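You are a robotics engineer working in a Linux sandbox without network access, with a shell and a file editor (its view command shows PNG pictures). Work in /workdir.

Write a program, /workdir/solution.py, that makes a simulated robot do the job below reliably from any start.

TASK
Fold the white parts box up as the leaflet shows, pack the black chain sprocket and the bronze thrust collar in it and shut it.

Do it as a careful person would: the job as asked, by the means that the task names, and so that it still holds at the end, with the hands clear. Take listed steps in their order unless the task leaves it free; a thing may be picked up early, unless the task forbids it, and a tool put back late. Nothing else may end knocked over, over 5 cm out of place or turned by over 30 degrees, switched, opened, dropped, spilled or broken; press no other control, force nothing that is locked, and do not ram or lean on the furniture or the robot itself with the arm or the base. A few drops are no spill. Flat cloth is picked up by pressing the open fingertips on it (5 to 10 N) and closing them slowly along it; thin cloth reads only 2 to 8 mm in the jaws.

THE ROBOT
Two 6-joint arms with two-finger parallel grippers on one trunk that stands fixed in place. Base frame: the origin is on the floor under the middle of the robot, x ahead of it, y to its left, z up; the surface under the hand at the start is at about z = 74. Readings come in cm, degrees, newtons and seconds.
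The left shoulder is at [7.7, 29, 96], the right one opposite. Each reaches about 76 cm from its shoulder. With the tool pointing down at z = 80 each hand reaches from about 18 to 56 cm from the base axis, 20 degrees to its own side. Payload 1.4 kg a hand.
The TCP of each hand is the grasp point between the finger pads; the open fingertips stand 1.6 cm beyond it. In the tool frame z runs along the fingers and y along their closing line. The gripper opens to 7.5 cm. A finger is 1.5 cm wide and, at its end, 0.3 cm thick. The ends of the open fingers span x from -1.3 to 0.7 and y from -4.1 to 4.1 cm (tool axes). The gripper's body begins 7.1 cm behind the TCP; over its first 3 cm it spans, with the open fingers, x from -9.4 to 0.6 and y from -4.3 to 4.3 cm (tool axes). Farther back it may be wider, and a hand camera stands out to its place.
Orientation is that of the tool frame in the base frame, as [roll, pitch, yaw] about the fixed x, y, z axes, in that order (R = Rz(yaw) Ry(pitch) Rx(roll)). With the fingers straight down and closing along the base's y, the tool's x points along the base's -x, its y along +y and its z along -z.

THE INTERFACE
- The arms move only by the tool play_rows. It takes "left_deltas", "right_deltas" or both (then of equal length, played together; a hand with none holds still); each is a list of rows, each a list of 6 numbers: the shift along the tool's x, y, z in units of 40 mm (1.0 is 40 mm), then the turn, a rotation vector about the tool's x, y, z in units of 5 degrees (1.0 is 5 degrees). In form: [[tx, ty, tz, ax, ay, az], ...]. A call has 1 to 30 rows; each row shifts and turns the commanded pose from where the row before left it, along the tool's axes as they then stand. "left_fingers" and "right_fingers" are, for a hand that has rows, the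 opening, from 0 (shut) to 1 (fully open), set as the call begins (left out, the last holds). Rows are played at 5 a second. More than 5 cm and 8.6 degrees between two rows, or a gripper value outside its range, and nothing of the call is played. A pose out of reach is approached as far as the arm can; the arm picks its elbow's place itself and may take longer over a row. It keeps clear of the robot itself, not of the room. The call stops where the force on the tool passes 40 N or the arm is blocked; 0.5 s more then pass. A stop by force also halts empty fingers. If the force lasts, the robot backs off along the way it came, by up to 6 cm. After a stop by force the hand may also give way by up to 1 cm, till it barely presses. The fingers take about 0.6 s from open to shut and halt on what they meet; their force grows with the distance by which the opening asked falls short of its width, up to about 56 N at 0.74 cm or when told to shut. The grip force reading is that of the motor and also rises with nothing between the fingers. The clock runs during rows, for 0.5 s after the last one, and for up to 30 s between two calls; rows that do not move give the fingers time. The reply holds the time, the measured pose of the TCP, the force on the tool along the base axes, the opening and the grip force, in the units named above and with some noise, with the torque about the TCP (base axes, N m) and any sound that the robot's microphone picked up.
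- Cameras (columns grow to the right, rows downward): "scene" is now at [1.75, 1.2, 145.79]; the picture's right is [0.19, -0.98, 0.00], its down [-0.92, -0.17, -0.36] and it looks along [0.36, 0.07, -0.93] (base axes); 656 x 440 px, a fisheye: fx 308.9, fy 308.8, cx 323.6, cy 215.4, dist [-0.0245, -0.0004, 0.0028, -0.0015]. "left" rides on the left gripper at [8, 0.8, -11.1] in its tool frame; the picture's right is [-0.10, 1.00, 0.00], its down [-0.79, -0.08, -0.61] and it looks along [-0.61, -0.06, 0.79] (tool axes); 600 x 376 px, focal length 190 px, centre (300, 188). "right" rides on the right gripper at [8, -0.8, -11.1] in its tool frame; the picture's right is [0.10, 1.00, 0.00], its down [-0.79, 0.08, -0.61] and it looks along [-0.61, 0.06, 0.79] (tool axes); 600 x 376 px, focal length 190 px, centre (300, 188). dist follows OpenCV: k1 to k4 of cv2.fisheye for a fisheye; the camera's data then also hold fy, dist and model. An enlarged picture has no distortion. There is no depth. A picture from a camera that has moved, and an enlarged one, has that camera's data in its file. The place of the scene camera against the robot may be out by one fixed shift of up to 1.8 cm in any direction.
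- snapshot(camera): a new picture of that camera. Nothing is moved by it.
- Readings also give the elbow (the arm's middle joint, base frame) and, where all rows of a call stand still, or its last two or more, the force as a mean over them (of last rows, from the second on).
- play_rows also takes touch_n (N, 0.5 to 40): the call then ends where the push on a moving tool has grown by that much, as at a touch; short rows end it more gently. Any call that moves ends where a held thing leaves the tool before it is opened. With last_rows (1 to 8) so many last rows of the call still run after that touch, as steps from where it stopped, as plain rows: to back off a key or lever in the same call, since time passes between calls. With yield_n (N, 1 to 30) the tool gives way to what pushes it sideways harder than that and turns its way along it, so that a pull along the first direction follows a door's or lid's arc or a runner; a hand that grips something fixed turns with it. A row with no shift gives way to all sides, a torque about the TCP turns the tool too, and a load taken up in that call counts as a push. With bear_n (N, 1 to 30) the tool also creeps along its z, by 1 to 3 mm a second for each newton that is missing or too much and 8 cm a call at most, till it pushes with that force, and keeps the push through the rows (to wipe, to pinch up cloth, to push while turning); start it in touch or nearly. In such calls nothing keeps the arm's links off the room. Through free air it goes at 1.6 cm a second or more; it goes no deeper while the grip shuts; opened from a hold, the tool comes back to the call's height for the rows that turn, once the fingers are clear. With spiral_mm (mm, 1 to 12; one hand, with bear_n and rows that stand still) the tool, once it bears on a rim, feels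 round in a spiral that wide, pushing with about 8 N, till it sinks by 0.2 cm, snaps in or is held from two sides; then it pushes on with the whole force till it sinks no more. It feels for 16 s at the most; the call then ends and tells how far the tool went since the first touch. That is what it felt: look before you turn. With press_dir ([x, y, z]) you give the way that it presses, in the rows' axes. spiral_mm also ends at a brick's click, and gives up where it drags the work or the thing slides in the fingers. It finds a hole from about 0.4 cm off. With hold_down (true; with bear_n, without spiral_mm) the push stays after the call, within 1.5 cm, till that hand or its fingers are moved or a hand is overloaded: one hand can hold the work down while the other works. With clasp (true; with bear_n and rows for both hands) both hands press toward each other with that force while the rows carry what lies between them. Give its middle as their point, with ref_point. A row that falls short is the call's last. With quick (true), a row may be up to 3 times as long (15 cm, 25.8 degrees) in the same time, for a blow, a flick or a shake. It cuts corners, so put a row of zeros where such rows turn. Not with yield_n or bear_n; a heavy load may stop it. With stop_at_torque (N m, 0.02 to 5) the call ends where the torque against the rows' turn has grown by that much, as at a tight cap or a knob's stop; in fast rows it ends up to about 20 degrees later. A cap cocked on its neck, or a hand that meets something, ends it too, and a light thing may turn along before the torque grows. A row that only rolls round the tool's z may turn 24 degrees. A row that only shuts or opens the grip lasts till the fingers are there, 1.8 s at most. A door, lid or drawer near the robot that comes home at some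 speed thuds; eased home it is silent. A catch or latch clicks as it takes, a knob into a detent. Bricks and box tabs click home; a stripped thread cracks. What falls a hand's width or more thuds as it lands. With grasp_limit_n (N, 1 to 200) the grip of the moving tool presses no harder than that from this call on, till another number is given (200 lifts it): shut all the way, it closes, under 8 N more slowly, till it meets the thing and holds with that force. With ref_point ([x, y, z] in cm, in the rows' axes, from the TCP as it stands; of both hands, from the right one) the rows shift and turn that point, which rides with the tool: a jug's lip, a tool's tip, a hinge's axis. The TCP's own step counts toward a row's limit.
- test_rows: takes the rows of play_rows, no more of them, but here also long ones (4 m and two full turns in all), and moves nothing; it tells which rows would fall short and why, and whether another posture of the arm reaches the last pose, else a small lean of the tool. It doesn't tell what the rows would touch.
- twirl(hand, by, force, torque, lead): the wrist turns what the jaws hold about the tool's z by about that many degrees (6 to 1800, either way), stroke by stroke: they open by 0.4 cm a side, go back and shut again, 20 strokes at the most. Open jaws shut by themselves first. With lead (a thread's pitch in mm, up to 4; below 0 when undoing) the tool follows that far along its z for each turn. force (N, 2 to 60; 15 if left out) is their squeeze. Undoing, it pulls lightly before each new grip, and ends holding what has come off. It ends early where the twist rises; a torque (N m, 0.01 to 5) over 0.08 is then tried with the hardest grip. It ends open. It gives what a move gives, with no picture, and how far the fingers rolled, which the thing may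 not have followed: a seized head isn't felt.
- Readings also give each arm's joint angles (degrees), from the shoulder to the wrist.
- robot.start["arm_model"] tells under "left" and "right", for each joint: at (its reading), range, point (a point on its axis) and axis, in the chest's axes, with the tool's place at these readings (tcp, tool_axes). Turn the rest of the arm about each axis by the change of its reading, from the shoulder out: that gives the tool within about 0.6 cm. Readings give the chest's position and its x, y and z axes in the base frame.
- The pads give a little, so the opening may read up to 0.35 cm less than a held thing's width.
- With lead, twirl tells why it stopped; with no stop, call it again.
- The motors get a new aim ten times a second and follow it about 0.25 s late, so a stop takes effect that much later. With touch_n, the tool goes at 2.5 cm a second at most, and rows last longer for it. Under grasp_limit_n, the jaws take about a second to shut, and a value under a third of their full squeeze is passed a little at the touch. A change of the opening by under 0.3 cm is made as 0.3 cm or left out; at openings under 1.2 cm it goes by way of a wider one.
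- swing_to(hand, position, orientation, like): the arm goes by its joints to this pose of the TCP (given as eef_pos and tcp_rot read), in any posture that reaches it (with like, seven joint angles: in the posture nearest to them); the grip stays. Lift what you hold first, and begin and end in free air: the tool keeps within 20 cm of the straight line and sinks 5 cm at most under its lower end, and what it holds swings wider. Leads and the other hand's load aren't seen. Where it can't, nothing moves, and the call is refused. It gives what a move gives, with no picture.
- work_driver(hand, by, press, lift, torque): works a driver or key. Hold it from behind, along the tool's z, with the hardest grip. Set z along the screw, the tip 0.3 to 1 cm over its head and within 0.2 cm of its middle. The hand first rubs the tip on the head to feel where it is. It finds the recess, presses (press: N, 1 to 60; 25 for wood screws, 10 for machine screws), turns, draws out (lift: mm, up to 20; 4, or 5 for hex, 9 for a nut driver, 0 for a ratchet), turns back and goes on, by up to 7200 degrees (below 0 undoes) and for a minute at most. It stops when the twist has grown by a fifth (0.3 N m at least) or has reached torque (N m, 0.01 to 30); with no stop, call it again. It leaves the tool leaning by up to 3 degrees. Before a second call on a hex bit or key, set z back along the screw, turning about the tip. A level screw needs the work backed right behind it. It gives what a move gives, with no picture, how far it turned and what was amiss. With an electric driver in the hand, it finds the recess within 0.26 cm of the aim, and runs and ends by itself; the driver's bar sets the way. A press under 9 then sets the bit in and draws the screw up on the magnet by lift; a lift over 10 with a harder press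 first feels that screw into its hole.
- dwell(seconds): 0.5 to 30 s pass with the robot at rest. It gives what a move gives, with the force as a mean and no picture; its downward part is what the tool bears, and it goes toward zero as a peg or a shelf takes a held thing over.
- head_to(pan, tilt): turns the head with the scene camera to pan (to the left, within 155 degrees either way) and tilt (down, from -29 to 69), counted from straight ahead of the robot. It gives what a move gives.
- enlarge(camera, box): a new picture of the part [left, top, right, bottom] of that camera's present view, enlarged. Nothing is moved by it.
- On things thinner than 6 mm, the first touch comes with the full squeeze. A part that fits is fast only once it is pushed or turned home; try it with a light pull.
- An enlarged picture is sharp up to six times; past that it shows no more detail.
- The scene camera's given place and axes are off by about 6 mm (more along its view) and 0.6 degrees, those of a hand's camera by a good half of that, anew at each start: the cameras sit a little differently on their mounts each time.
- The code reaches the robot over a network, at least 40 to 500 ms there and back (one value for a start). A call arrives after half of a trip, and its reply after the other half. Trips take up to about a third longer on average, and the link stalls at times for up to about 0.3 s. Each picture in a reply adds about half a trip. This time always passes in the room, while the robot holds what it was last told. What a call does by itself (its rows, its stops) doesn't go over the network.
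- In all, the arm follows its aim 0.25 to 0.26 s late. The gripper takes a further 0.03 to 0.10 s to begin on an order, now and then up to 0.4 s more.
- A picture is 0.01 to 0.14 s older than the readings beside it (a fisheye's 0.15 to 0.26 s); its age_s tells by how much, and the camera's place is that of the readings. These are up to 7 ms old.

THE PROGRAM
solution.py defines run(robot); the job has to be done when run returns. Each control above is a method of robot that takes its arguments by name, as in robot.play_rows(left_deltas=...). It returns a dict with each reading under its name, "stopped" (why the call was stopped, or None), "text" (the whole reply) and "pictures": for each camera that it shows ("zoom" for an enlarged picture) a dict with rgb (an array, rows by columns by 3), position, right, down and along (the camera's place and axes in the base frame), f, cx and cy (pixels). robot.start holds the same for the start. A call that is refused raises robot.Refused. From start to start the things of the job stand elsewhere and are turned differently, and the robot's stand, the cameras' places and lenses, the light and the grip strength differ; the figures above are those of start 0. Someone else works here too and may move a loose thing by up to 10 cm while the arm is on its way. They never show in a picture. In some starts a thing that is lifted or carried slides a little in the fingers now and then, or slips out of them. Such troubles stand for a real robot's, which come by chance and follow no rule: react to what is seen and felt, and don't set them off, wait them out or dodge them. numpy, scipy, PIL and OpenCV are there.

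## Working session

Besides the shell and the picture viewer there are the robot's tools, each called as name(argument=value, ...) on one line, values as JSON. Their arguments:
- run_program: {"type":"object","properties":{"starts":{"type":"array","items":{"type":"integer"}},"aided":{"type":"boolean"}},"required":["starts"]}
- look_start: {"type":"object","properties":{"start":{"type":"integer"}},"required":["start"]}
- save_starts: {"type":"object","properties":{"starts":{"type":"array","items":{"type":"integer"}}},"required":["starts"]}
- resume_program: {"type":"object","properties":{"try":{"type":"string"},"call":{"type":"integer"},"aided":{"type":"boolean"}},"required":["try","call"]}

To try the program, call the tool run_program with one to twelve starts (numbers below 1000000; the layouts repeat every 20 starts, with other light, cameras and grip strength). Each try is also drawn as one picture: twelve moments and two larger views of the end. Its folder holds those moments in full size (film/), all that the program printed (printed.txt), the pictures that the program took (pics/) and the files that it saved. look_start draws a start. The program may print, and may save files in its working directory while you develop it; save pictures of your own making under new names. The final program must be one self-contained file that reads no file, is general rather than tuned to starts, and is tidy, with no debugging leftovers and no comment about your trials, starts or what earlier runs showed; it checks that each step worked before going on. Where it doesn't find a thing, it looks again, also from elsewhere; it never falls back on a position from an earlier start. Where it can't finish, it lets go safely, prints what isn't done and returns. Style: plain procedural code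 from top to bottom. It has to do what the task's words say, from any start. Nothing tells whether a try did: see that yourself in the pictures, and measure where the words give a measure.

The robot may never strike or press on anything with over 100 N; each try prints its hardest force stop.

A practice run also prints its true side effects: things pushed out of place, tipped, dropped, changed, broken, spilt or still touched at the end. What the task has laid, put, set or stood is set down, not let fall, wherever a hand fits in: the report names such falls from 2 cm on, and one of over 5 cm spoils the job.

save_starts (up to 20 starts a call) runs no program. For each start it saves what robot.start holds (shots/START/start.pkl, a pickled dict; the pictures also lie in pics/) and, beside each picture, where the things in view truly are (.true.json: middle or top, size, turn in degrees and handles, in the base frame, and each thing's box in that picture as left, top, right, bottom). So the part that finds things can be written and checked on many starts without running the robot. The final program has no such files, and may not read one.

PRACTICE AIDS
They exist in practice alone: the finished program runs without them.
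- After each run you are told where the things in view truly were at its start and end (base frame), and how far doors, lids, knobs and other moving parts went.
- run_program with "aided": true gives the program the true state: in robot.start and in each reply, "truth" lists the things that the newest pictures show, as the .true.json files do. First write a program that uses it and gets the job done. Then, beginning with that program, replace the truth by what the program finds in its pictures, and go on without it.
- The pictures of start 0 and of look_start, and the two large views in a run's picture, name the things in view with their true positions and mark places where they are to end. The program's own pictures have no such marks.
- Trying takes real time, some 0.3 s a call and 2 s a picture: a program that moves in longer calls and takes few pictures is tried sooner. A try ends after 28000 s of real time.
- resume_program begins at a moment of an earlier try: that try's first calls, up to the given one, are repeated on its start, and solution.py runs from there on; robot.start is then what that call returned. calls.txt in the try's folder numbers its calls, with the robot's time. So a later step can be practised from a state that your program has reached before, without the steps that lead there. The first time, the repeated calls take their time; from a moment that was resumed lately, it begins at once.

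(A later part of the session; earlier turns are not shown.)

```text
truly, at the end (base frame, cm): white parts box middle [40.3, 3.5, 74.1], turned 0.0 degrees; black chain sprocket middle [37.3, 2.6, 75.1], turned -106.0 degrees; white parts box inside top [40.3, 3.6, 74.3], turned 0.0 degrees; bronze thrust collar middle [42.7, 1.2, 75.1], turned -172.0 degrees; white parts box left back ear middle [35.6, 10.8, 76.9], turned to 89.5 degrees (shut 90.0, open 0.0); white parts box back wall middle [40.3, 11.2, 76.9], turned to 87.8 degrees (shut 90.0, open 0.0); white parts box right back ear middle [45.0, 10.8, 76.9], turned to 89.5 degrees (shut 90.0, open 0.0); white parts box left lid wing middle [33.1, 3.9, 77.2], turned to 88.8 degrees (shut 90.0, open 0.0); white parts box lid middle [40.3, 4.2, 79.4], turned to 94.5 degrees (shut 90.0, open 0.0); white parts box left side middle [32.7, 3.4, 76.9], turned to 89.9 degrees (shut 90.0, open 0.0); white parts box wall top middle [40.4, -3.9, 79.7], turned to 86.9 degrees (shut 90.0, open 0.0); white parts box front wall middle [40.4, -4.2, 76.9], turned to 89.5 degrees (shut 90.0, open 0.0); white parts box inner wall middle [40.4, -3.5, 77.0], turned to 92.3 degrees (shut 90.0, open 0.0); white parts box lid flap middle [40.4, -3.0, 76.8], turned to 85.3 degrees (shut 90.0, open 0.0); white parts box right lid wing middle [47.4, 4.0, 77.2], turned to 93.0 degrees (shut 90.0, open 0.0); box leaflet middle [66.4, 21.4, 87.3], turned -82.0 degrees
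truly, parts that move: white parts box right side turns from 90 (shut) to 0 (open) degrees: -0 at the start, -0 to 134.5 on the way, 89.6 at the end; white parts box back wall turns from 90 (shut) to 0 (open) degrees: -0 at the start, -3.5 to 90.5 on the way, 87.8 at the end; white parts box right back ear turns from 90 (shut) to 0 (open) degrees: 0 at the start, -1.2 to 146.6 on the way, 89.5 at the end; white parts box front wall turns from 90 (shut) to 0 (open) degrees: -0 at the start, -0.1 to 90.6 on the way, 89.5 at the end; white parts box right front ear turns from 90 (shut) to 0 (open) degrees: -0 at the start, -1.2 to 147.6 on the way, 89.6 at the end; white parts box left side turns from 90 (shut) to 0 (open) degrees: -0 at the start, -0 to 130.5 on the way, 89.9 at the end; white parts box wall top turns from 90 (shut) to 0 (open) degrees: -0 at the start, -0.3 to 88.4 on the way, 86.9 at the end; white parts box left back ear turns from 90 (shut) to 0 (open) degrees: 0 at the start, 0 to 145.9 on the way, 89.5 at the end
the left hand stopped short: stopped in row 9 (left hand): the arm was blocked; the commanded pose is now the measured one; trying again
1304 #558 end front=90 top=87 inner=92 back=88 lid=94 flap=85 s-=90 w-=89 e-+=90 w+=93 e++=90 B[40.3, 3.5, 74.1],0,0
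real 1473

start 18: the program ran to its end; ended at 1331 s after 691 calls; force stops 0; side effects: none; picture: runs/082_start18/film.png
truly, at the start (base frame, cm): white parts box middle [28.8, 29.9, 74.1], turned -160.0 degrees; black chain sprocket middle [38.2, -8.7, 74.8], turned 78.0 degrees; white parts box inside top [28.9, 29.7, 74.3], turned -160.0 degrees; bronze thrust collar middle [50.9, -7.2, 74.8], turned -3.0 degrees; white parts box back wall middle [32.3, 20.1, 74.1], turned to -0.0 degrees (shut 90.0, open 0.0); white parts box right side middle [19.0, 26.4, 74.1], turned to -0.0 degrees (shut 90.0, open 0.0); white parts box left side middle [38.7, 33.4, 74.1], turned to -0.0 degrees (shut 90.0, open 0.0); white parts box right back ear middle [22.5, 16.7, 74.1], turned to 0.0 degrees (shut 90.0, open 0.0); white parts box left back ear middle [42.1, 23.7, 74.1], turned to 0.0 degrees (shut 90.0, open 0.0); white parts box front wall middle [25.3, 39.7, 74.1], turned to -0.0 degrees (shut 90.0, open 0.0); white parts box wall top middle [24.3, 42.6, 74.1], turned to -0.0 degrees (shut 90.0, open 0.0); white parts box left front ear middle [35.2, 43.0, 74.1], turned to -0.0 degrees (shut 90.0, open 0.0); white parts box lid middle [35.7, 10.7, 74.1], turned to 0.0 degrees (shut 90.0, open 0.0); white parts box inner wall middle [23.3, 45.5, 74.1], turned to -0.0 degrees (shut 90.0, open 0.0); white parts box right lid wing middle [27.0, 7.3, 74.1], turned to 0.0 degrees (shut 90.0, open 0.0); white parts box left lid wing middle [44.5, 13.6, 74.1], turned to 0.0 degrees (shut 90.0, open 0.0)
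truly, at the end (base frame, cm): white parts box wall top middle [30.9, 24.9, 79.7], turned to 80.3 degrees (shut 90.0, open 0.0); white parts box front wall middle [30.8, 25.2, 76.9], turned to 89.6 degrees (shut 90.0, open 0.0); white parts box inner wall middle [31.1, 24.5, 77.0], turned to 98.9 degrees (shut 90.0, open 0.0); white parts box lid flap middle [31.2, 24.1, 77.2], turned to 87.1 degrees (shut 90.0, open 0.0); white parts box lid middle [33.8, 17.3, 79.6], turned to 92.7 degrees (shut 90.0, open 0.0); white parts box left lid wing middle [40.2, 20.1, 77.5], turned to 97.5 degrees (shut 90.0, open 0.0); white parts box left side middle [40.7, 20.7, 76.9], turned to 89.3 degrees (shut 90.0, open 0.0); white parts box right lid wing middle [26.9, 15.1, 77.5], turned to 89.3 degrees (shut 90.0, open 0.0); white parts box right side middle [26.3, 15.3, 76.9], turned to 89.3 degrees (shut 90.0, open 0.0); white parts box back wall middle [36.3, 10.7, 76.9], turned to 87.7 degrees (shut 90.0, open 0.0)
truly, parts that move: white parts box back wall turns from 90 (shut) to 0 (open) degrees: -0 at the start, -1.4 to 90.5 on the way, 87.7 at the end; white parts box right side turns from 90 (shut) to 0 (open) degrees: -0 at the start, -0 to 128.3 on the way, 89.3 at the end; white parts box left side turns from 90 (shut) to 0 (open) degrees: -0 at the start, -0 to 132.1 on the way, 89.3 at the end; white parts box right back ear turns from 90 (shut) to 0 (open) degrees: 0 at the start, 0 to 146.5 on the way, 89.5 at the end; white parts box left back ear turns from 90 (shut) to 0 (open) degrees: 0 at the start, 0 to 146.7 on the way, 89.5 at the end; white parts box front wall turns from 90 (shut) to 0 (open) degrees: -0 at the start, -0.2 to 90.5 on the way,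 89.6 at the end; white parts box wall top turns from 90 (shut) to 0 (open) degrees: -0 at the start, -0.3 to 81.4 on the way, 80.3 at the end; white parts box left front ear turns from 90 (shut) to 0 (open) degrees: -0 at the start, -0 to 141.9 on the way, 89.6 at the end
a part isn't where it was; trying again
1331 #691 end front=90 top=80 inner=99 back=88 lid=93 flap=87 s-=89 w-=98 e-+=90 s+=89 w+=89 e+-=90 B[33.5, 18.0, 74.1],-159,0
real 1483

start 19: the program ran to its end; ended at 1333 s after 606 calls; force stops 3, the hardest at 40 N; side effects: none; picture: runs/082_start19/film.png
truly, at the start (base frame, cm): white parts box middle [33.8, 5.4, 74.1], turned -4.0 degrees; black chain sprocket middle [60.6, -13.6, 74.8], turned 154.0 degrees; white parts box inside top [33.8, 5.5, 74.3], turned -4.0 degrees; bronze thrust collar middle [48.9, -15.0, 74.8], turned 38.0 degrees; white parts box back wall middle [34.6, 15.8, 74.1], turned to -0.0 degrees (shut 90.0, open 0.0); white parts box left side middle [23.4, 6.1, 74.1], turned to -0.0 degrees (shut 90.0, open 0.0); white parts box left back ear middle [24.2, 16.3, 74.1], turned to 0.0 degrees (shut 90.0, open 0.0); white parts box right side middle [44.2, 4.6, 74.1], turned to -0.0 degrees (shut 90.0, open 0.0); white parts box front wall middle [33.1, -5.0, 74.1], turned to -0.0 degrees (shut 90.0, open 0.0); white parts box right back ear middle [44.9, 14.8, 74.1], turned to 0.0 degrees (shut 90.0, open 0.0); white parts box left front ear middle [22.7, -4.1, 74.1], turned to -0.0 degrees (shut 90.0, open 0.0); white parts box wall top middle [32.8, -8.1, 74.1], turned to -0.0 degrees (shut 90.0, open 0.0); white parts box lid middle [35.3, 25.6, 74.1], turned to 0.0 degrees (shut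 90.0, open 0.0); white parts box inner wall middle [32.6, -11.2, 74.1], turned to -0.0 degrees (shut 90.0, open 0.0); white parts box left lid wing middle [26.0, 26.6, 74.1], turned to 0.0 degrees (shut 90.0, open 0.0); white parts box right front ear middle [43.5, -5.6, 74.1], turned to -0.0 degrees (shut 90.0, open 0.0)
truly, at the end (base frame, cm): white parts box middle [42.3, 0.9, 74.1], turned 5.0 degrees; black chain sprocket middle [39.3, 0.5, 75.1], turned 58.0 degrees; white parts box inside top [42.3, 1.1, 74.3], turned 5.0 degrees; bronze thrust collar middle [44.8, 3.4, 75.1], turned -67.0 degrees; white parts box left back ear middle [36.9, 7.8, 76.9], turned to 89.5 degrees (shut 90.0, open 0.0); white parts box back wall middle [41.6, 8.7, 76.9], turned to 87.8 degrees (shut 90.0, open 0.0); white parts box wall top middle [43.0, -6.4, 79.7], turned to 88.6 degrees (shut 90.0, open 0.0); white parts box right back ear middle [46.3, 8.7, 76.9], turned to 89.5 degrees (shut 90.0, open 0.0); white parts box front wall middle [43.0, -6.7, 76.9], turned to 89.5 degrees (shut 90.0, open 0.0); white parts box inner wall middle [43.0, -6.0, 76.9], turned to 90.7 degrees (shut 90.0, open 0.0); white parts box lid flap middle [42.9, -5.6, 77.0], turned to 86.3 degrees (shut 90.0, open 0.0); white parts box left lid wing middle [35.1, 0.7, 77.4], turned to 89.8 degrees (shut 90.0, open 0.0); white parts box lid middle [42.3, 1.6, 79.5], turned to 93.5 degrees (shut 90.0, open 0.0); white parts box left side middle [34.7, 0.2, 76.9], turned to 89.7 degrees (shut 90.0, open 0.0)
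truly, parts that move: white parts box back wall turns from 90 (shut) to 0 (open) degrees: -0 at the start, -2.8 to 90.5 on the way, 87.8 at the end; white parts box left side turns from 90 (shut) to 0 (open) degrees: -0 at the start, -0 to 129.2 on the way, 89.7 at the end; white parts box left back ear turns from 90 (shut) to 0 (open) degrees: 0 at the start, -2.5 to 146.2 on the way, 89.5 at the end; white parts box right side turns from 90 (shut) to 0 (open) degrees: -0 at the start, -0 to 135.1 on the way, 90.3 at the end; white parts box front wall turns from 90 (shut) to 0 (open) degrees: -0 at the start, -0.2 to 90.5 on the way, 89.5 at the end; white parts box right back ear turns from 90 (shut) to 0 (open) degrees: 0 at the start, -1.5 to 147.1 on the way, 89.5 at the end; white parts box left front ear turns from 90 (shut) to 0 (open) degrees: -0 at the start, -0 to 146 on the way, 89.6 at the end; white parts box wall top turns from 90 (shut) to 0 (open) degrees: -0 at the start, -0.4 to 89.2 on the way, 88.6 at the end
a part isn't where it was; trying again
1332 #606 end front=90 top=89 inner=91 back=88 lid=94 flap=86 s-=90 w-=90 e-+=90 e++=90 B[42.3, 0.9, 74.1],5,0
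real 1456

start 30: the program ran to its end; ended at 1243 s after 667 calls; force stops 6, the hardest at 40 N; side effects: none; picture: runs/082_start30/film.png
truly, at the start (base frame, cm): white parts box middle [40.4, 20.8, 74.1], turned 7.0 degrees; black chain sprocket middle [46.7, -24.2, 74.8], turned 79.0 degrees; white parts box inside top [40.4, 21.0, 74.3], turned 7.0 degrees; bronze thrust collar middle [60.4, -11.3, 74.8], turned -62.0 degrees; white parts box left side middle [30.1, 19.5, 74.1], turned to -0.0 degrees (shut 90.0, open 0.0); white parts box left back ear middle [28.8, 29.7, 74.1], turned to 0.0 degrees (shut 90.0, open 0.0); white parts box back wall middle [39.1, 31.2, 74.1], turned to -0.0 degrees (shut 90.0, open 0.0); white parts box left front ear middle [31.4, 9.3, 74.1], turned to -0.0 degrees (shut 90.0, open 0.0); white parts box front wall middle [41.7, 10.5, 74.1], turned to -0.0 degrees (shut 90.0, open 0.0); white parts box wall top middle [42.1, 7.4, 74.1], turned to -0.0 degrees (shut 90.0, open 0.0); white parts box right side middle [50.8, 22.1, 74.1], turned to -0.0 degrees (shut 90.0, open 0.0); white parts box inner wall middle [42.5, 4.4, 74.1], turned to -0.0 degrees (shut 90.0, open 0.0); white parts box right back ear middle [49.5, 32.3, 74.1], turned to 0.0 degrees (shut 90.0, open 0.0); white parts box left lid wing middle [28.6, 40.1, 74.1], turned to 0.0 degrees (shut 90.0, open 0.0); white parts box lid middle [37.9, 41.0, 74.1], turned to 0.0 degrees (shut 90.0, open 0.0); white parts box right front ear middle [52.0, 11.9, 74.1], turned to -0.0 degrees (shut 90.0, open 0.0)
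truly, at the end (base frame, cm): white parts box middle [38.9, 1.7, 74.1], turned -4.0 degrees; black chain sprocket middle [36.1, 1.7, 75.1], turned 114.0 degrees; white parts box inside top [38.9, 1.9, 74.3], turned -4.0 degrees; bronze thrust collar middle [41.8, -1.5, 75.1], turned 8.0 degrees; white parts box left back ear middle [34.7, 9.4, 76.9], turned to 89.5 degrees (shut 90.0, open 0.0); white parts box back wall middle [39.5, 9.5, 76.9], turned to 87.8 degrees (shut 90.0, open 0.0); white parts box wall top middle [38.3, -5.6, 79.6], turned to 90.7 degrees (shut 90.0, open 0.0); white parts box front wall middle [38.3, -5.9, 76.9], turned to 89.5 degrees (shut 90.0, open 0.0); white parts box right back ear middle [44.1, 8.7, 76.9], turned to 89.5 degrees (shut 90.0, open 0.0); white parts box inner wall middle [38.3, -5.2, 76.9], turned to 88.5 degrees (shut 90.0, open 0.0); white parts box lid flap middle [38.4, -4.8, 76.9], turned to 85.6 degrees (shut 90.0, open 0.0); white parts box left lid wing middle [31.7, 2.7, 77.3], turned to 89.8 degrees (shut 90.0, open 0.0); white parts box left side middle [31.2, 2.3, 76.9], turned to 89.6 degrees (shut 90.0, open 0.0); white parts box lid middle [38.9, 2.4, 79.4], turned to 94.2 degrees (shut 90.0, open 0.0)
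truly, parts that move: white parts box left side turns from 90 (shut) to 0 (open) degrees: -0 at the start, -0 to 130.7 on the way, 89.6 at the end; white parts box left back ear turns from 90 (shut) to 0 (open) degrees: 0 at the start, 0 to 145.6 on the way, 89.5 at the end; white parts box back wall turns from 90 (shut) to 0 (open) degrees: -0 at the start, -1.2 to 90.5 on the way, 87.8 at the end; white parts box left front ear turns from 90 (shut) to 0 (open) degrees: -0 at the start, -0 to 146.7 on the way, 89.6 at the end; white parts box front wall turns from 90 (shut) to 0 (open) degrees: -0 at the start, -0.1 to 90.5 on the way, 89.5 at the end; white parts box wall top turns from 90 (shut) to 0 (open) degrees: -0 at the start, -2.3 to 92.4 on the way, 90.7 at the end; white parts box right side turns from 90 (shut) to 0 (open) degrees: -0 at the start, -0 to 136.6 on the way, 90.4 at the end; white parts box inner wall turns from 90 (shut) to 0 (open) degrees: -0 at the start, -0 to 122.7 on the way, 88.5 at the end
the tabs haven't clicked; trying again
1243 #667 end front=90 top=91 inner=88 back=88 lid=94 flap=86 s-=90 w-=90 e-+=90 e++=90 B[38.9, 1.7, 74.1],-4,0
real 1447

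start 21: the program ran to its end; ended at 1531 s after 768 calls; force stops 1, the hardest at 47 N; side effects: none; picture: runs/082_start21/film.png
truly, at the start (base frame, cm): white parts box middle [43.1, 10.2, 74.1], turned 0.0 degrees; black chain sprocket middle [53.2, -16.7, 74.8], turned -79.0 degrees; white parts box inside top [43.1, 10.4, 74.3], turned 0.0 degrees; bronze thrust collar middle [38.2, -13.7, 74.8], turned 54.0 degrees; white parts box left back ear middle [32.8, 20.5, 74.1], turned to 0.0 degrees (shut 90.0, open 0.0); white parts box back wall middle [43.2, 20.7, 74.1], turned to -0.0 degrees (shut 90.0, open 0.0); white parts box left side middle [32.7, 10.3, 74.1], turned to -0.0 degrees (shut 90.0, open 0.0); white parts box left lid wing middle [33.9, 30.9, 74.1], turned to 0.0 degrees (shut 90.0, open 0.0); white parts box lid middle [43.2, 30.6, 74.1], turned to 0.0 degrees (shut 90.0, open 0.0); white parts box right back ear middle [53.6, 20.4, 74.1], turned to 0.0 degrees (shut 90.0, open 0.0); white parts box left front ear middle [32.7, 0.0, 74.1], turned to -0.0 degrees (shut 90.0, open 0.0); white parts box right side middle [53.5, 10.2, 74.1], turned to -0.0 degrees (shut 90.0, open 0.0); white parts box front wall middle [43.1, -0.2, 74.1], turned to -0.0 degrees (shut 90.0, open 0.0); white parts box right lid wing middle [52.5, 30.8, 74.1], turned to 0.0 degrees (shut 90.0, open 0.0); white parts box lid flap middle [43.2, 40.0, 74.1], turned to 0.0 degrees (shut 90.0, open 0.0); white parts box wall top middle [43.1, -3.3, 74.1], turned to -0.0 degrees (shut 90.0, open 0.0)
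truly, at the end (base frame, cm): white parts box middle [37.3, 0.5, 74.1], turned -8.0 degrees; black chain sprocket middle [34.4, 0.5, 75.1], turned -12.0 degrees; white parts box inside top [37.3, 0.7, 74.3], turned -8.0 degrees; bronze thrust collar middle [40.2, -2.8, 75.1], turned 109.0 degrees; white parts box left back ear middle [33.6, 8.4, 76.9], turned to 89.6 degrees (shut 90.0, open 0.0); white parts box wall top middle [36.3, -6.8, 79.7], turned to 80.7 degrees (shut 90.0, open 0.0); white parts box back wall middle [38.3, 8.1, 76.9], turned to 89.6 degrees (shut 90.0, open 0.0); white parts box front wall middle [36.2, -7.1, 76.9], turned to 89.6 degrees (shut 90.0, open 0.0); white parts box inner wall middle [36.3, -6.4, 77.0], turned to 98.4 degrees (shut 90.0, open 0.0); white parts box lid flap middle [36.4, -6.1, 76.7], turned to 87.1 degrees (shut 90.0, open 0.0); white parts box right back ear middle [42.9, 7.1, 76.9], turned to 89.6 degrees (shut 90.0, open 0.0); white parts box left lid wing middle [30.2, 1.8, 77.2], turned to 89.9 degrees (shut 90.0, open 0.0); white parts box left side middle [29.7, 1.5, 76.9], turned to 89.5 degrees (shut 90.0, open 0.0); white parts box lid middle [37.3, 1.0, 79.3], turned to 93.0 degrees (shut 90.0, open 0.0)
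truly, parts that move: white parts box left back ear turns from 90 (shut) to 0 (open) degrees: 0 at the start, 0 to 147.1 on the way, 89.6 at the end; white parts box back wall turns from 90 (shut) to 0 (open) degrees: -0 at the start, -5 to 90.5 on the way, 89.6 at the end; white parts box left side turns from 90 (shut) to 0 (open) degrees: -0 at the start, -0.1 to 129.7 on the way, 89.5 at the end; white parts box left lid wing turns from 90 (shut) to 0 (open) degrees: 0 at the start, 0 to 152 on the way, 89.9 at the end; white parts box lid turns from 90 (shut) to 0 (open) degrees: 0 at the start, -1.5 to 93 on the way, 93 at the end; white parts box right back ear turns from 90 (shut) to 0 (open) degrees: 0 at the start, -3.2 to 146.5 on the way, 89.6 at the end; white parts box left front ear turns from 90 (shut) to 0 (open) degrees: -0 at the start, -0 to 143.9 on the way, 89.6 at the end; white parts box right side turns from 90 (shut) to 0 (open) degrees: -0 at the start, -0 to 136.1 on the way, 90.6 at the end
a pose is out of the right arm's reach; trying again
the left hand stopped short: stopped in row 9 (left hand): the force on the tool passed its limit at 47 N (the readings are from after the stop); the commanded pose is now the measured one; trying again
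the ('wing', 1) won't stay up; trying again
1530 #768 end front=90 top=81 inner=98 back=90 lid=93 flap=87 s-=90 w-=90 e-+=90 e++=90 B[37.3, 0.5, 74.1],-8,0
real 1729

start 24: the program ran to its end; ended at 1402 s after 665 calls; force stops 6, the hardest at 43 N; side effects: none; picture: runs/082_start24/film.png
truly, at the start (base frame, cm): white parts box middle [31.2, 20.8, 74.1], turned -15.0 degrees; black chain sprocket middle [46.9, -11.2, 74.8], turned -50.0 degrees; white parts box inside top [31.3, 20.9, 74.3], turned -15.0 degrees; bronze thrust collar middle [56.2, 1.5, 74.8], turned -129.0 degrees; white parts box back wall middle [33.9, 30.8, 74.1], turned to -0.0 degrees (shut 90.0, open 0.0); white parts box left side middle [21.2, 23.4, 74.1], turned to -0.0 degrees (shut 90.0, open 0.0); white parts box left back ear middle [23.8, 33.3, 74.1], turned to 0.0 degrees (shut 90.0, open 0.0); white parts box right side middle [41.3, 18.1, 74.1], turned to -0.0 degrees (shut 90.0, open 0.0); white parts box right back ear middle [43.9, 28.0, 74.1], turned to 0.0 degrees (shut 90.0, open 0.0); white parts box front wall middle [28.6, 10.7, 74.1], turned to -0.0 degrees (shut 90.0, open 0.0); white parts box lid middle [36.4, 40.4, 74.1], turned to 0.0 degrees (shut 90.0, open 0.0); white parts box left front ear middle [18.6, 13.5, 74.1], turned to -0.0 degrees (shut 90.0, open 0.0); white parts box wall top middle [27.8, 7.7, 74.1], turned to -0.0 degrees (shut 90.0, open 0.0); white parts box left lid wing middle [27.5, 43.1, 74.1], turned to 0.0 degrees (shut 90.0, open 0.0); white parts box right front ear middle [38.7, 8.2, 74.1], turned to -0.0 degrees (shut 90.0, open 0.0); white parts box right lid wing middle [45.5, 38.3, 74.1],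 turned to 0.0 degrees (shut 90.0, open 0.0)
truly, at the end (base frame, cm): white parts box middle [37.2, 4.7, 74.1], turned -10.0 degrees; black chain sprocket middle [34.4, 4.6, 75.1], turned -17.0 degrees; white parts box inside top [37.2, 4.8, 74.3], turned -10.0 degrees; bronze thrust collar middle [39.9, 1.5, 75.1], turned -82.0 degrees; white parts box left back ear middle [33.8, 12.7, 76.9], turned to 89.5 degrees (shut 90.0, open 0.0); white parts box back wall middle [38.6, 12.3, 76.9], turned to 87.7 degrees (shut 90.0, open 0.0); white parts box left lid wing middle [30.1, 6.4, 77.5], turned to 88.4 degrees (shut 90.0, open 0.0); white parts box right back ear middle [43.2, 11.1, 76.9], turned to 89.5 degrees (shut 90.0, open 0.0); white parts box left side middle [29.6, 6.0, 76.9], turned to 89.3 degrees (shut 90.0, open 0.0); white parts box lid middle [37.3, 5.4, 79.6], turned to 92.4 degrees (shut 90.0, open 0.0); box leaflet middle [63.2, 42.5, 87.3], turned -89.0 degrees; white parts box wall top middle [35.9, -2.6, 79.7], turned to 88.2 degrees (shut 90.0, open 0.0); white parts box front wall middle [35.8, -2.9, 76.9], turned to 89.5 degrees (shut 90.0, open 0.0); white parts box inner wall middle [36.0, -2.2, 77.0], turned to 91.1 degrees (shut 90.0, open 0.0); white parts box lid flap middle [36.1, -1.7, 77.3], turned to 87.3 degrees (shut 90.0, open 0.0); white parts box right lid wing middle [44.2, 3.8, 77.5], turned to 95.2 degrees (shut 90.0, open 0.0)
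truly, parts that move: white parts box back wall turns from 90 (shut) to 0 (open) degrees: -0 at the start, -1.6 to 90.5 on the way, 87.7 at the end; white parts box left side turns from 90 (shut) to 0 (open) degrees: -0 at the start, -0 to 130.2 on the way, 89.3 at the end; white parts box left back ear turns from 90 (shut) to 0 (open) degrees: 0 at the start, 0 to 147.2 on the way, 89.5 at the end; white parts box right side turns from 90 (shut) to 0 (open) degrees: -0 at the start, -0 to 137.4 on the way, 89.3 at the end; white parts box right back ear turns from 90 (shut) to 0 (open) degrees: 0 at the start, -5.5 to 143.2 on the way, 89.5 at the end; white parts box front wall turns from 90 (shut) to 0 (open) degrees: -0 at the start, -0.1 to 90.5 on the way, 89.5 at the end; white parts box lid turns from 90 (shut) to 0 (open) degrees: 0 at the start, -0.9 to 92.4 on the way, 92.4 at the end; white parts box left front ear turns from 90 (shut) to 0 (open) degrees: -0 at the start, -0 to 147 on the way, 89.6 at the end
the left hand stopped short: stopped in row 2 (left hand): the force on the tool passed its limit at 40 N (the readings are from after the stop); the commanded pose is now the measured one; trying again
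the left hand stopped short: stopped in row 9 (left hand): the force on the tool passed its limit at 43 N (the readings are from after the stop); the commanded pose is now the measured one; trying again
the box isn't seen; trying again
1401 #665 end front=90 top=88 inner=91 back=88 lid=92 flap=87 s-=89 w-=88 e-+=90 w+=95 e++=90 B[37.2, 4.7, 74.1],-10,0
real 1505

start 26: the program ran to its end; ended at 1116 s after 564 calls; force stops 0; side effects: none; picture: runs/082_start26/film.png
truly, at the start (base frame, cm): white parts box middle [39.1, 4.6, 74.1], turned 0.0 degrees; black chain sprocket middle [34.1, -24.8, 74.8], turned -45.0 degrees; white parts box inside top [39.1, 4.8, 74.3], turned 0.0 degrees; bronze thrust collar middle [52.1, -18.4, 74.8], turned 160.0 degrees; white parts box left back ear middle [28.7, 14.9, 74.1], turned to 0.0 degrees (shut 90.0, open 0.0); white parts box left side middle [28.7, 4.6, 74.1], turned to -0.0 degrees (shut 90.0, open 0.0); white parts box back wall middle [39.1, 15.0, 74.1], turned to -0.0 degrees (shut 90.0, open 0.0); white parts box left lid wing middle [29.9, 25.3, 74.1], turned to 0.0 degrees (shut 90.0, open 0.0); white parts box lid middle [39.2, 24.9, 74.1], turned to 0.0 degrees (shut 90.0, open 0.0); white parts box left front ear middle [28.7, -5.6, 74.1], turned to -0.0 degrees (shut 90.0, open 0.0); white parts box front wall middle [39.1, -5.8, 74.1], turned to -0.0 degrees (shut 90.0, open 0.0); white parts box right back ear middle [49.5, 14.8, 74.1], turned to 0.0 degrees (shut 90.0, open 0.0); white parts box right side middle [49.5, 4.6, 74.1], turned to -0.0 degrees (shut 90.0, open 0.0); white parts box wall top middle [39.1, -8.9, 74.1], turned to -0.0 degrees (shut 90.0,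 open 0.0); white parts box right lid wing middle [48.5, 25.2, 74.1], turned to 0.0 degrees (shut 90.0, open 0.0); white parts box inner wall middle [39.1, -12.0, 74.1], turned to -0.0 degrees (shut 90.0, open 0.0)
truly, at the end (base frame, cm): white parts box middle [38.5, 3.3, 74.1], turned -5.0 degrees; black chain sprocket middle [36.0, 2.7, 75.1], turned 28.0 degrees; white parts box inside top [38.5, 3.5, 74.3], turned -5.0 degrees; bronze thrust collar middle [41.4, 0.4, 75.1], turned -123.0 degrees; white parts box left back ear middle [34.5, 11.0, 76.9], turned to 89.5 degrees (shut 90.0, open 0.0); white parts box back wall middle [39.2, 11.0, 76.9], turned to 87.9 degrees (shut 90.0, open 0.0); white parts box right back ear middle [43.9, 10.2, 76.9], turned to 89.5 degrees (shut 90.0, open 0.0); white parts box left lid wing middle [31.3, 4.4, 77.2], turned to 88.3 degrees (shut 90.0, open 0.0); white parts box left side middle [30.9, 4.0, 76.9], turned to 90.3 degrees (shut 90.0, open 0.0); white parts box wall top middle [37.8, -4.0, 79.7], turned to 84.3 degrees (shut 90.0, open 0.0); white parts box lid middle [38.6, 4.0, 79.3], turned to 94.8 degrees (shut 90.0, open 0.0); white parts box front wall middle [37.8, -4.4, 76.9], turned to 89.5 degrees (shut 90.0, open 0.0); white parts box inner wall middle [37.9, -3.7, 77.0], turned to 94.9 degrees (shut 90.0, open 0.0); white parts box lid flap middle [37.9, -3.2, 76.7], turned to 85.0 degrees (shut 90.0, open 0.0); white parts box right lid wing middle [45.5, 3.1, 77.2], turned to 94.8 degrees (shut 90.0, open 0.0); box leaflet middle [64.4, 18.3, 87.3], turned -83.0 degrees
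truly, parts that move: white parts box left back ear turns from 90 (shut) to 0 (open) degrees: 0 at the start, 0 to 146.7 on the way, 89.5 at the end; white parts box left side turns from 90 (shut) to 0 (open) degrees: -0 at the start, -0 to 130.6 on the way, 90.3 at the end; white parts box back wall turns from 90 (shut) to 0 (open) degrees: -0 at the start, -2.2 to 90.5 on the way, 87.9 at the end; white parts box left lid wing turns from 90 (shut) to 0 (open) degrees: 0 at the start, 0 to 151.2 on the way, 88.3 at the end; white parts box lid turns from 90 (shut) to 0 (open) degrees: 0 at the start, -0.2 to 94.8 on the way, 94.8 at the end; white parts box left front ear turns from 90 (shut) to 0 (open) degrees: -0 at the start, -0 to 146.4 on the way, 89.6 at the end; white parts box front wall turns from 90 (shut) to 0 (open) degrees: -0 at the start, -0.1 to 90.6 on the way, 89.5 at the end; white parts box right back ear turns from 90 (shut) to 0 (open) degrees: 0 at the start, -1.4 to 145.2 on the way, 89.5 at the end
a part isn't where it was; trying again
1115 #564 end front=90 top=84 inner=95 back=88 lid=95 flap=85 s-=90 w-=88 e-+=90 w+=95 e++=90 B[38.5, 3.3, 74.1],-5,0
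real 1257
```

```bash
cd /workdir && cat tr.sh tmp/g.sh; grep -n "PRINT\|CHECKPOINT 13" runs/082_start22/trace.txt | cut -c1-150; grep -n "look" runs/082_start22/trace.txt | tail -22 | cut -c1-230
```

```text
#!/bin/bash
# tr.sh RUN START FROM TO  : trace lines between call numbers
awk -v a=$3 -v b=$4 '{ if (match($0,/#[0-9]+/)) n=substr($0,RSTART+1,RLENGTH-1)+0; if (n>=a && n<=b) print }' runs/$(printf %03d $1)_start$2/trace.txt | sed 's/  */ /g; s/\[ /[/g; s/ \]/]/g; s/\. / /g; s/\.\]/]/g' | cut -c1-${5:-170}
#!/bin/bash
./tr.sh $1 $2 $3 $4 330 | sed 's/front=[0-9]* //; s/ s[-+]=[0-9]*//g; s/ e[-+][-+]=[0-9]*//g; s/ w[-+]=[0-9]*//g; s/top=[0-9]* inner=[0-9]* //' | cut -c1-${5:-190}
474:PRINT #449 a part isn't where it was; trying again
506:== 924 #487 CHECKPOINT 13 front=90 top=81 inner=98 s-=90 w-=95 e-+=85 s+=89 w+=94 e+-=90 e++=85 B[40.1, -0.1, 74.1],5,0
534:PRINT #513 the lid isn't seen; trying again
562:PRINT #540 the lid isn't seen; trying again
590:PRINT #567 the lid isn't seen; trying again
618:PRINT #594 the lid isn't seen; trying again
646:PRINT #621 the lid isn't seen; trying again
674:PRINT #648 FAILED the lid isn't seen
685:PRINT #660 1312 #660 end front=90 top=81 inner=98 back=48 lid=34 flap=61 s-=89 w-=95 e-+=87 w+=94 B[40.3, -0.3, 74.1],4,0
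686:PRINT #660 real 1598
522:  look 55 #504 l ok=True 313/0.89 dpose [ 0.5 -0.2] 0.0 {'top': 2.2} 0.9s front=90 top=81 inner=98 back=18 lid=3 flap=58 s-=90 w-=95 e-+=85 s+=89 w+=94 e++=85 B[40.1, 0.5, 74.1],5,0
533:  look 56 #513 r ok=False 0/0.00 dpose [ 0.2 -0.1] 2.0 {'top': 2.2, 'lid': -5.1, 'flap': -3.6} 4.9s front=90 top=81 inner=98 back=90 lid=62 flap=61 s-=90 w-=95 e-+=90 s+=89 w+=94 e++=90 B[40.4, 0.4, 74.1],3,0
544:  look 57 #525 s ok=True 183/0.74 dpose [ 0.5 -0.2] 0.2 {'top': 2.3, 'flap': -3.4, 'e-+': 3.5, 'e++': 4.1} 15.1s front=90 top=81 inner=98 back=48 lid=34 flap=61 s-=90 w-=95 e-+=87 w+=94 e++=86 B[40.3, 0.3, 74.1],4,0
546:  look 58 #527 l ok=True 130/0.71 dpose [ 0.5 -0.1] 0.0 {'top': 2.3, 'flap': -2.8, 'w-': 2.1, 'e-+': 3.5, 'e++': 4.1} 2.1s front=90 top=81 inner=98 back=48 lid=34 flap=61 s-=90 w-=95 e-+=87 s+=89 w+=94 e++=86 B[40.3, 0.3, 74.1
551:  look 59 #532 l ok=True 117/0.69 dpose [ 0.5 -0.1] -0.0 {'front': -2.2, 'top': 2.3, 'flap': -2.2, 'w-': 2.1, 'e-+': 3.5, 'e++': 4.1} 0.2s front=90 top=81 inner=98 back=48 lid=34 flap=61 s-=90 w-=95 e-+=87 s+=89 w+=94 e++=86 B
561:  look 60 #540 r ok=False 0/0.00 dpose [ 0.5 -0.1] -0.0 {'top': 2.3, 'lid': -2.6, 'flap': -2.1, 'w-': 2.1} 4.9s front=90 top=81 inner=98 back=90 lid=60 flap=61 s-=90 w-=95 e-+=90 s+=89 w+=94 e++=90 B[40.3, 0.3, 74.1],4,0
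572:  look 61 #552 s ok=True 183/0.74 dpose [ 0.5 -0.1] 0.1 {'front': -2.2, 'top': 2.3, 'w-': 2.1, 'e-+': 3.4, 'e++': 4.0} 15.3s front=90 top=81 inner=98 back=48 lid=34 flap=61 s-=90 w-=95 e-+=87 w+=94 e++=86 B[40.3, 0.3, 74.1],4,
574:  look 62 #554 l ok=True 133/0.73 dpose [0.5 0. ] -0.0 {'front': -2.0, 'top': 2.3, 'e-+': 3.4, 'e++': 4.0} 2.7s front=90 top=81 inner=98 back=48 lid=34 flap=61 s-=90 w-=95 e-+=87 s+=89 w+=94 e++=86 B[40.3, 0.3, 74.1],4,0
579:  look 63 #559 l ok=True 115/0.68 dpose [0.6 0.1] -0.0 {'front': -3.0, 'top': 2.3, 'e-+': 3.4, 'e++': 4.0} 0.2s front=90 top=81 inner=98 back=48 lid=34 flap=61 s-=90 w-=95 e-+=87 s+=89 w+=94 e++=86 B[40.3, 0.3, 74.1],4,0
589:  look 64 #567 r ok=False 0/0.00 dpose [0.6 0.1] -0.0 {'top': 2.4, 'lid': -2.2} 6.1s front=90 top=81 inner=98 back=90 lid=59 flap=61 s-=90 w-=95 e-+=90 s+=89 w+=94 e++=90 B[40.3, 0.3, 74.1],4,0
600:  look 65 #579 s ok=True 180/0.73 dpose [ 0.5 -0. ] 0.3 {'front': -2.8, 'top': 2.4, 'e-+': 3.4, 'e++': 4.0} 14.8s front=90 top=81 inner=98 back=48 lid=34 flap=61 s-=90 w-=95 e-+=87 w+=94 e++=86 B[40.3, 0.3, 74.1],4,0
602:  look 66 #581 l ok=True 128/0.72 dpose [0.5 0.1] 0.3 {'front': -2.7, 'top': 2.3, 'e-+': 3.4, 'e++': 4.0} 2.2s front=90 top=81 inner=98 back=48 lid=34 flap=61 s-=90 w-=95 e-+=87 s+=89 w+=94 e++=86 B[40.3, 0.3, 74.1],4,0
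607:  look 67 #586 l ok=True 113/0.68 dpose [0.5 0.2] 0.3 {'front': -3.6, 'top': 2.3, 'e-+': 3.4, 'e++': 4.0} 0.2s front=90 top=81 inner=98 back=48 lid=34 flap=61 s-=90 w-=95 e-+=87 s+=89 w+=94 e++=86 B[40.3, 0.3, 74.1],4,0
617:  look 68 #594 r ok=False 0/0.00 dpose [0.5 0.2] 0.3 {'front': -2.6, 'top': 2.3} 4.8s front=90 top=81 inner=98 back=90 lid=59 flap=61 s-=90 w-=95 e-+=90 s+=89 w+=94 e++=90 B[40.3, 0.3, 74.1],4,0
628:  look 69 #606 s ok=True 185/0.75 dpose [0.4 0.1] 0.7 {'front': -4.6, 'top': 2.3, 'back': 3.8, 'lid': -4.0, 'e-+': 3.4, 'w+': 2.1, 'e++': 4.0} 13.7s front=90 top=81 inner=98 back=48 lid=34 flap=61 s-=90 w-=95 e-+=87 w+=94 e++=
630:  look 70 #608 l ok=True 126/0.70 dpose [0.4 0.2] 0.4 {'front': -4.6, 'top': 2.2, 'lid': -2.1, 'e-+': 3.4, 'w+': 2.1, 'e++': 4.0} 1.9s front=90 top=81 inner=98 back=48 lid=34 flap=61 s-=90 w-=95 e-+=87 s+=89 w+=94 e++=86 B[40.
635:  look 71 #613 l ok=True 108/0.67 dpose [0.4 0.3] 0.5 {'front': -5.4, 'top': 2.2, 'lid': -2.4, 'e-+': 3.4, 'w+': 2.1, 'e++': 4.0} 0.2s front=90 top=81 inner=98 back=48 lid=34 flap=61 s-=90 w-=95 e-+=87 s+=89 w+=94 e++=86 B[40.
645:  look 72 #621 r ok=False 0/0.00 dpose [0.4 0.7] 0.5 {'front': -4.4, 'top': 2.2, 'w+': 2.1} 4.6s front=90 top=81 inner=98 back=90 lid=58 flap=61 s-=90 w-=95 e-+=90 s+=89 w+=94 e++=90 B[40.3, -0.3, 74.1],4,0
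656:  look 73 #633 s ok=True 184/0.75 dpose [0.5 0.1] 0.2 {'front': -4.7, 'top': 2.2, 'back': 2.6, 'lid': -2.2, 'e-+': 3.6, 'w+': 2.7} 13.2s front=90 top=81 inner=98 back=46 lid=34 flap=61 s-=89 w-=95 e-+=86 w+=94 B[40.4, -0.3, 74
658:  look 74 #635 l ok=True 132/0.69 dpose [0.4 0.3] 0.2 {'front': -4.8, 'top': 2.0, 'back': 2.1, 'lid': -2.4, 'e-+': 3.6, 'w+': 2.7} 1.9s front=90 top=81 inner=98 back=46 lid=34 flap=61 s-=89 w-=95 e-+=86 s+=89 w+=94 B[40.4, -0.
663:  look 75 #640 l ok=True 123/0.69 dpose [0.4 0.2] 0.1 {'front': -5.6, 'back': 2.2, 'lid': -2.5, 'e-+': 3.6, 'w+': 2.7} 0.2s front=90 top=81 inner=98 back=46 lid=34 flap=61 s-=89 w-=95 e-+=86 s+=89 w+=94 B[40.4, -0.3, 74.1],4,0
673:  look 76 #648 r ok=False 0/0.00 dpose [0.4 0.2] 0.1 {'front': -4.6, 'lid': -2.5, 'w+': 2.7} 5.0s front=90 top=81 inner=98 back=90 lid=60 flap=61 s-=89 w-=95 e-+=90 s+=89 w+=94 B[40.4, -0.3, 74.1],4,0
```

```bash
cd /workdir && grep -n "PRINT\|CHECKPOINT\|== .* drag\|room" runs/082_start28/trace.txt | cut -c1-190
```

```text
20:room 20.0 -39.0 [52.75 28.5  74.  ] 22.756023 [ 0.16 -0.99  0.  ] [array([55.54, -3.02]), array([ 25.26, -19.93])] [[55.1, -3.4], [24.6, -20.1]]
61:== 131 #65 CHECKPOINT 0  B[30.0, 4.0, 74.1],19,0
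70:== 149 #73 drag [35.   9.   0.3]  B[35.2, 8.2, 74.2],25,0
80:== 163 #82 drag [36.5  6.   0.4]  B[38.0, 5.0, 74.2],26,0
98:== 201 #98 CHECKPOINT 1 inner=22 B[37.9, 5.0, 74.2],26,0
107:== 219 #106 drag [38.   6.   0.5] inner=22 B[38.8, 5.7, 74.1],27,0
117:== 233 #115 drag [38.   6.   0.5] inner=22 B[38.9, 5.7, 74.2],27,0
127:== 247 #124 drag [38.   6.   0.5] inner=22 B[38.9, 5.7, 74.2],27,0
137:== 261 #133 drag [38.   6.   0.5] inner=22 B[38.9, 5.7, 74.1],27,0
147:== 275 #142 drag [38.   6.   0.5] inner=22 B[38.9, 5.7, 74.2],27,0
157:== 289 #151 drag [38.   6.   0.5] inner=22 B[38.9, 5.7, 74.2],27,0
160:PRINT #153 the box can't be brought within reach; trying again
171:== 316 #167 drag [38.   6.   0.5] inner=22 B[38.9, 5.7, 74.2],27,0
181:== 330 #176 drag [38.   6.   0.5] inner=22 B[38.9, 5.7, 74.2],27,0
191:== 344 #185 drag [38.   6.   0.5] inner=22 B[38.9, 5.7, 74.2],27,0
201:== 358 #194 drag [38.   6.   0.5] inner=22 B[38.9, 5.7, 74.2],27,0
211:== 373 #203 drag [38.   6.   0.5] inner=22 B[38.9, 5.7, 74.2],27,0
221:== 387 #212 drag [38.   6.   0.5] inner=22 B[38.9, 5.7, 74.2],27,0
224:PRINT #214 the box can't be brought within reach; trying again
235:== 413 #228 drag [38.   6.   0.5] inner=22 B[38.9, 5.7, 74.2],27,0
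245:== 427 #237 drag [38.   6.   0.5] inner=22 B[38.9, 5.7, 74.2],27,0
255:== 441 #246 drag [38.   6.   0.5] inner=22 B[38.9, 5.7, 74.2],27,0
265:== 455 #255 drag [38.   6.   0.5] inner=22 B[38.9, 5.7, 74.1],27,0
275:== 469 #264 drag [38.   6.   0.5] inner=22 B[38.9, 5.7, 74.1],27,0
285:== 483 #273 drag [38.   6.   0.5] inner=22 B[38.9, 5.7, 74.1],27,0
288:PRINT #275 the box can't be brought within reach; trying again
299:== 510 #289 drag [38.   6.   0.5] inner=22 B[38.9, 5.7, 74.2],27,0
309:== 524 #298 drag [38.   6.   0.5] inner=22 B[38.9, 5.7, 74.2],27,0
319:== 538 #307 drag [38.   6.   0.5] inner=22 B[38.9, 5.7, 74.2],27,0
329:== 552 #316 drag [38.   6.   0.5] inner=22 B[38.9, 5.7, 74.2],27,0
339:== 566 #325 drag [38.   6.   0.5] inner=22 B[38.9, 5.7, 74.1],27,0
349:== 580 #334 drag [38.   6.   0.5] inner=22 B[38.9, 5.7, 74.2],27,0
352:PRINT #336 the box can't be brought within reach; trying again
363:== 607 #350 drag [38.   6.   0.5] inner=22 B[38.9, 5.7, 74.2],27,0
373:== 621 #359 drag [38.   6.   0.5] inner=22 B[38.9, 5.7, 74.1],27,0
383:== 635 #368 drag [38.   6.   0.5] inner=22 B[38.9, 5.7, 74.2],27,0
393:== 649 #377 drag [38.   6.   0.5] inner=22 B[39.0, 5.7, 74.2],27,0
403:== 663 #386 drag [38.   6.   0.5] inner=22 B[39.0, 5.7, 74.1],27,0
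413:== 677 #395 drag [38.   6.   0.5] inner=21 B[39.0, 5.7, 74.2],27,0
416:PRINT #397 the box can't be brought within reach; trying again
427:== 704 #411 drag [38.   6.   0.5] inner=21 B[39.0, 5.7, 74.2],27,0
437:== 718 #420 drag [38.   6.   0.5] inner=21 B[39.0, 5.7, 74.2],27,0
447:== 732 #429 drag [38.   6.   0.5] inner=21 B[39.0, 5.7, 74.1],27,0
457:== 746 #438 drag [38.   6.   0.5] inner=21 B[39.0, 5.7, 74.2],27,0
467:== 760 #447 drag [38.   6.   0.5] inner=21 B[39.0, 5.7, 74.2],27,0
477:== 774 #456 drag [38.   6.   0.5] inner=21 B[39.0, 5.7, 74.1],27,0
480:PRINT #458 FAILED the box can't be brought within reach
484:PRINT #463 786 #463 end inner=21 B[39.0, 5.7, 74.2],27,0
485:PRINT #463 real 702
```

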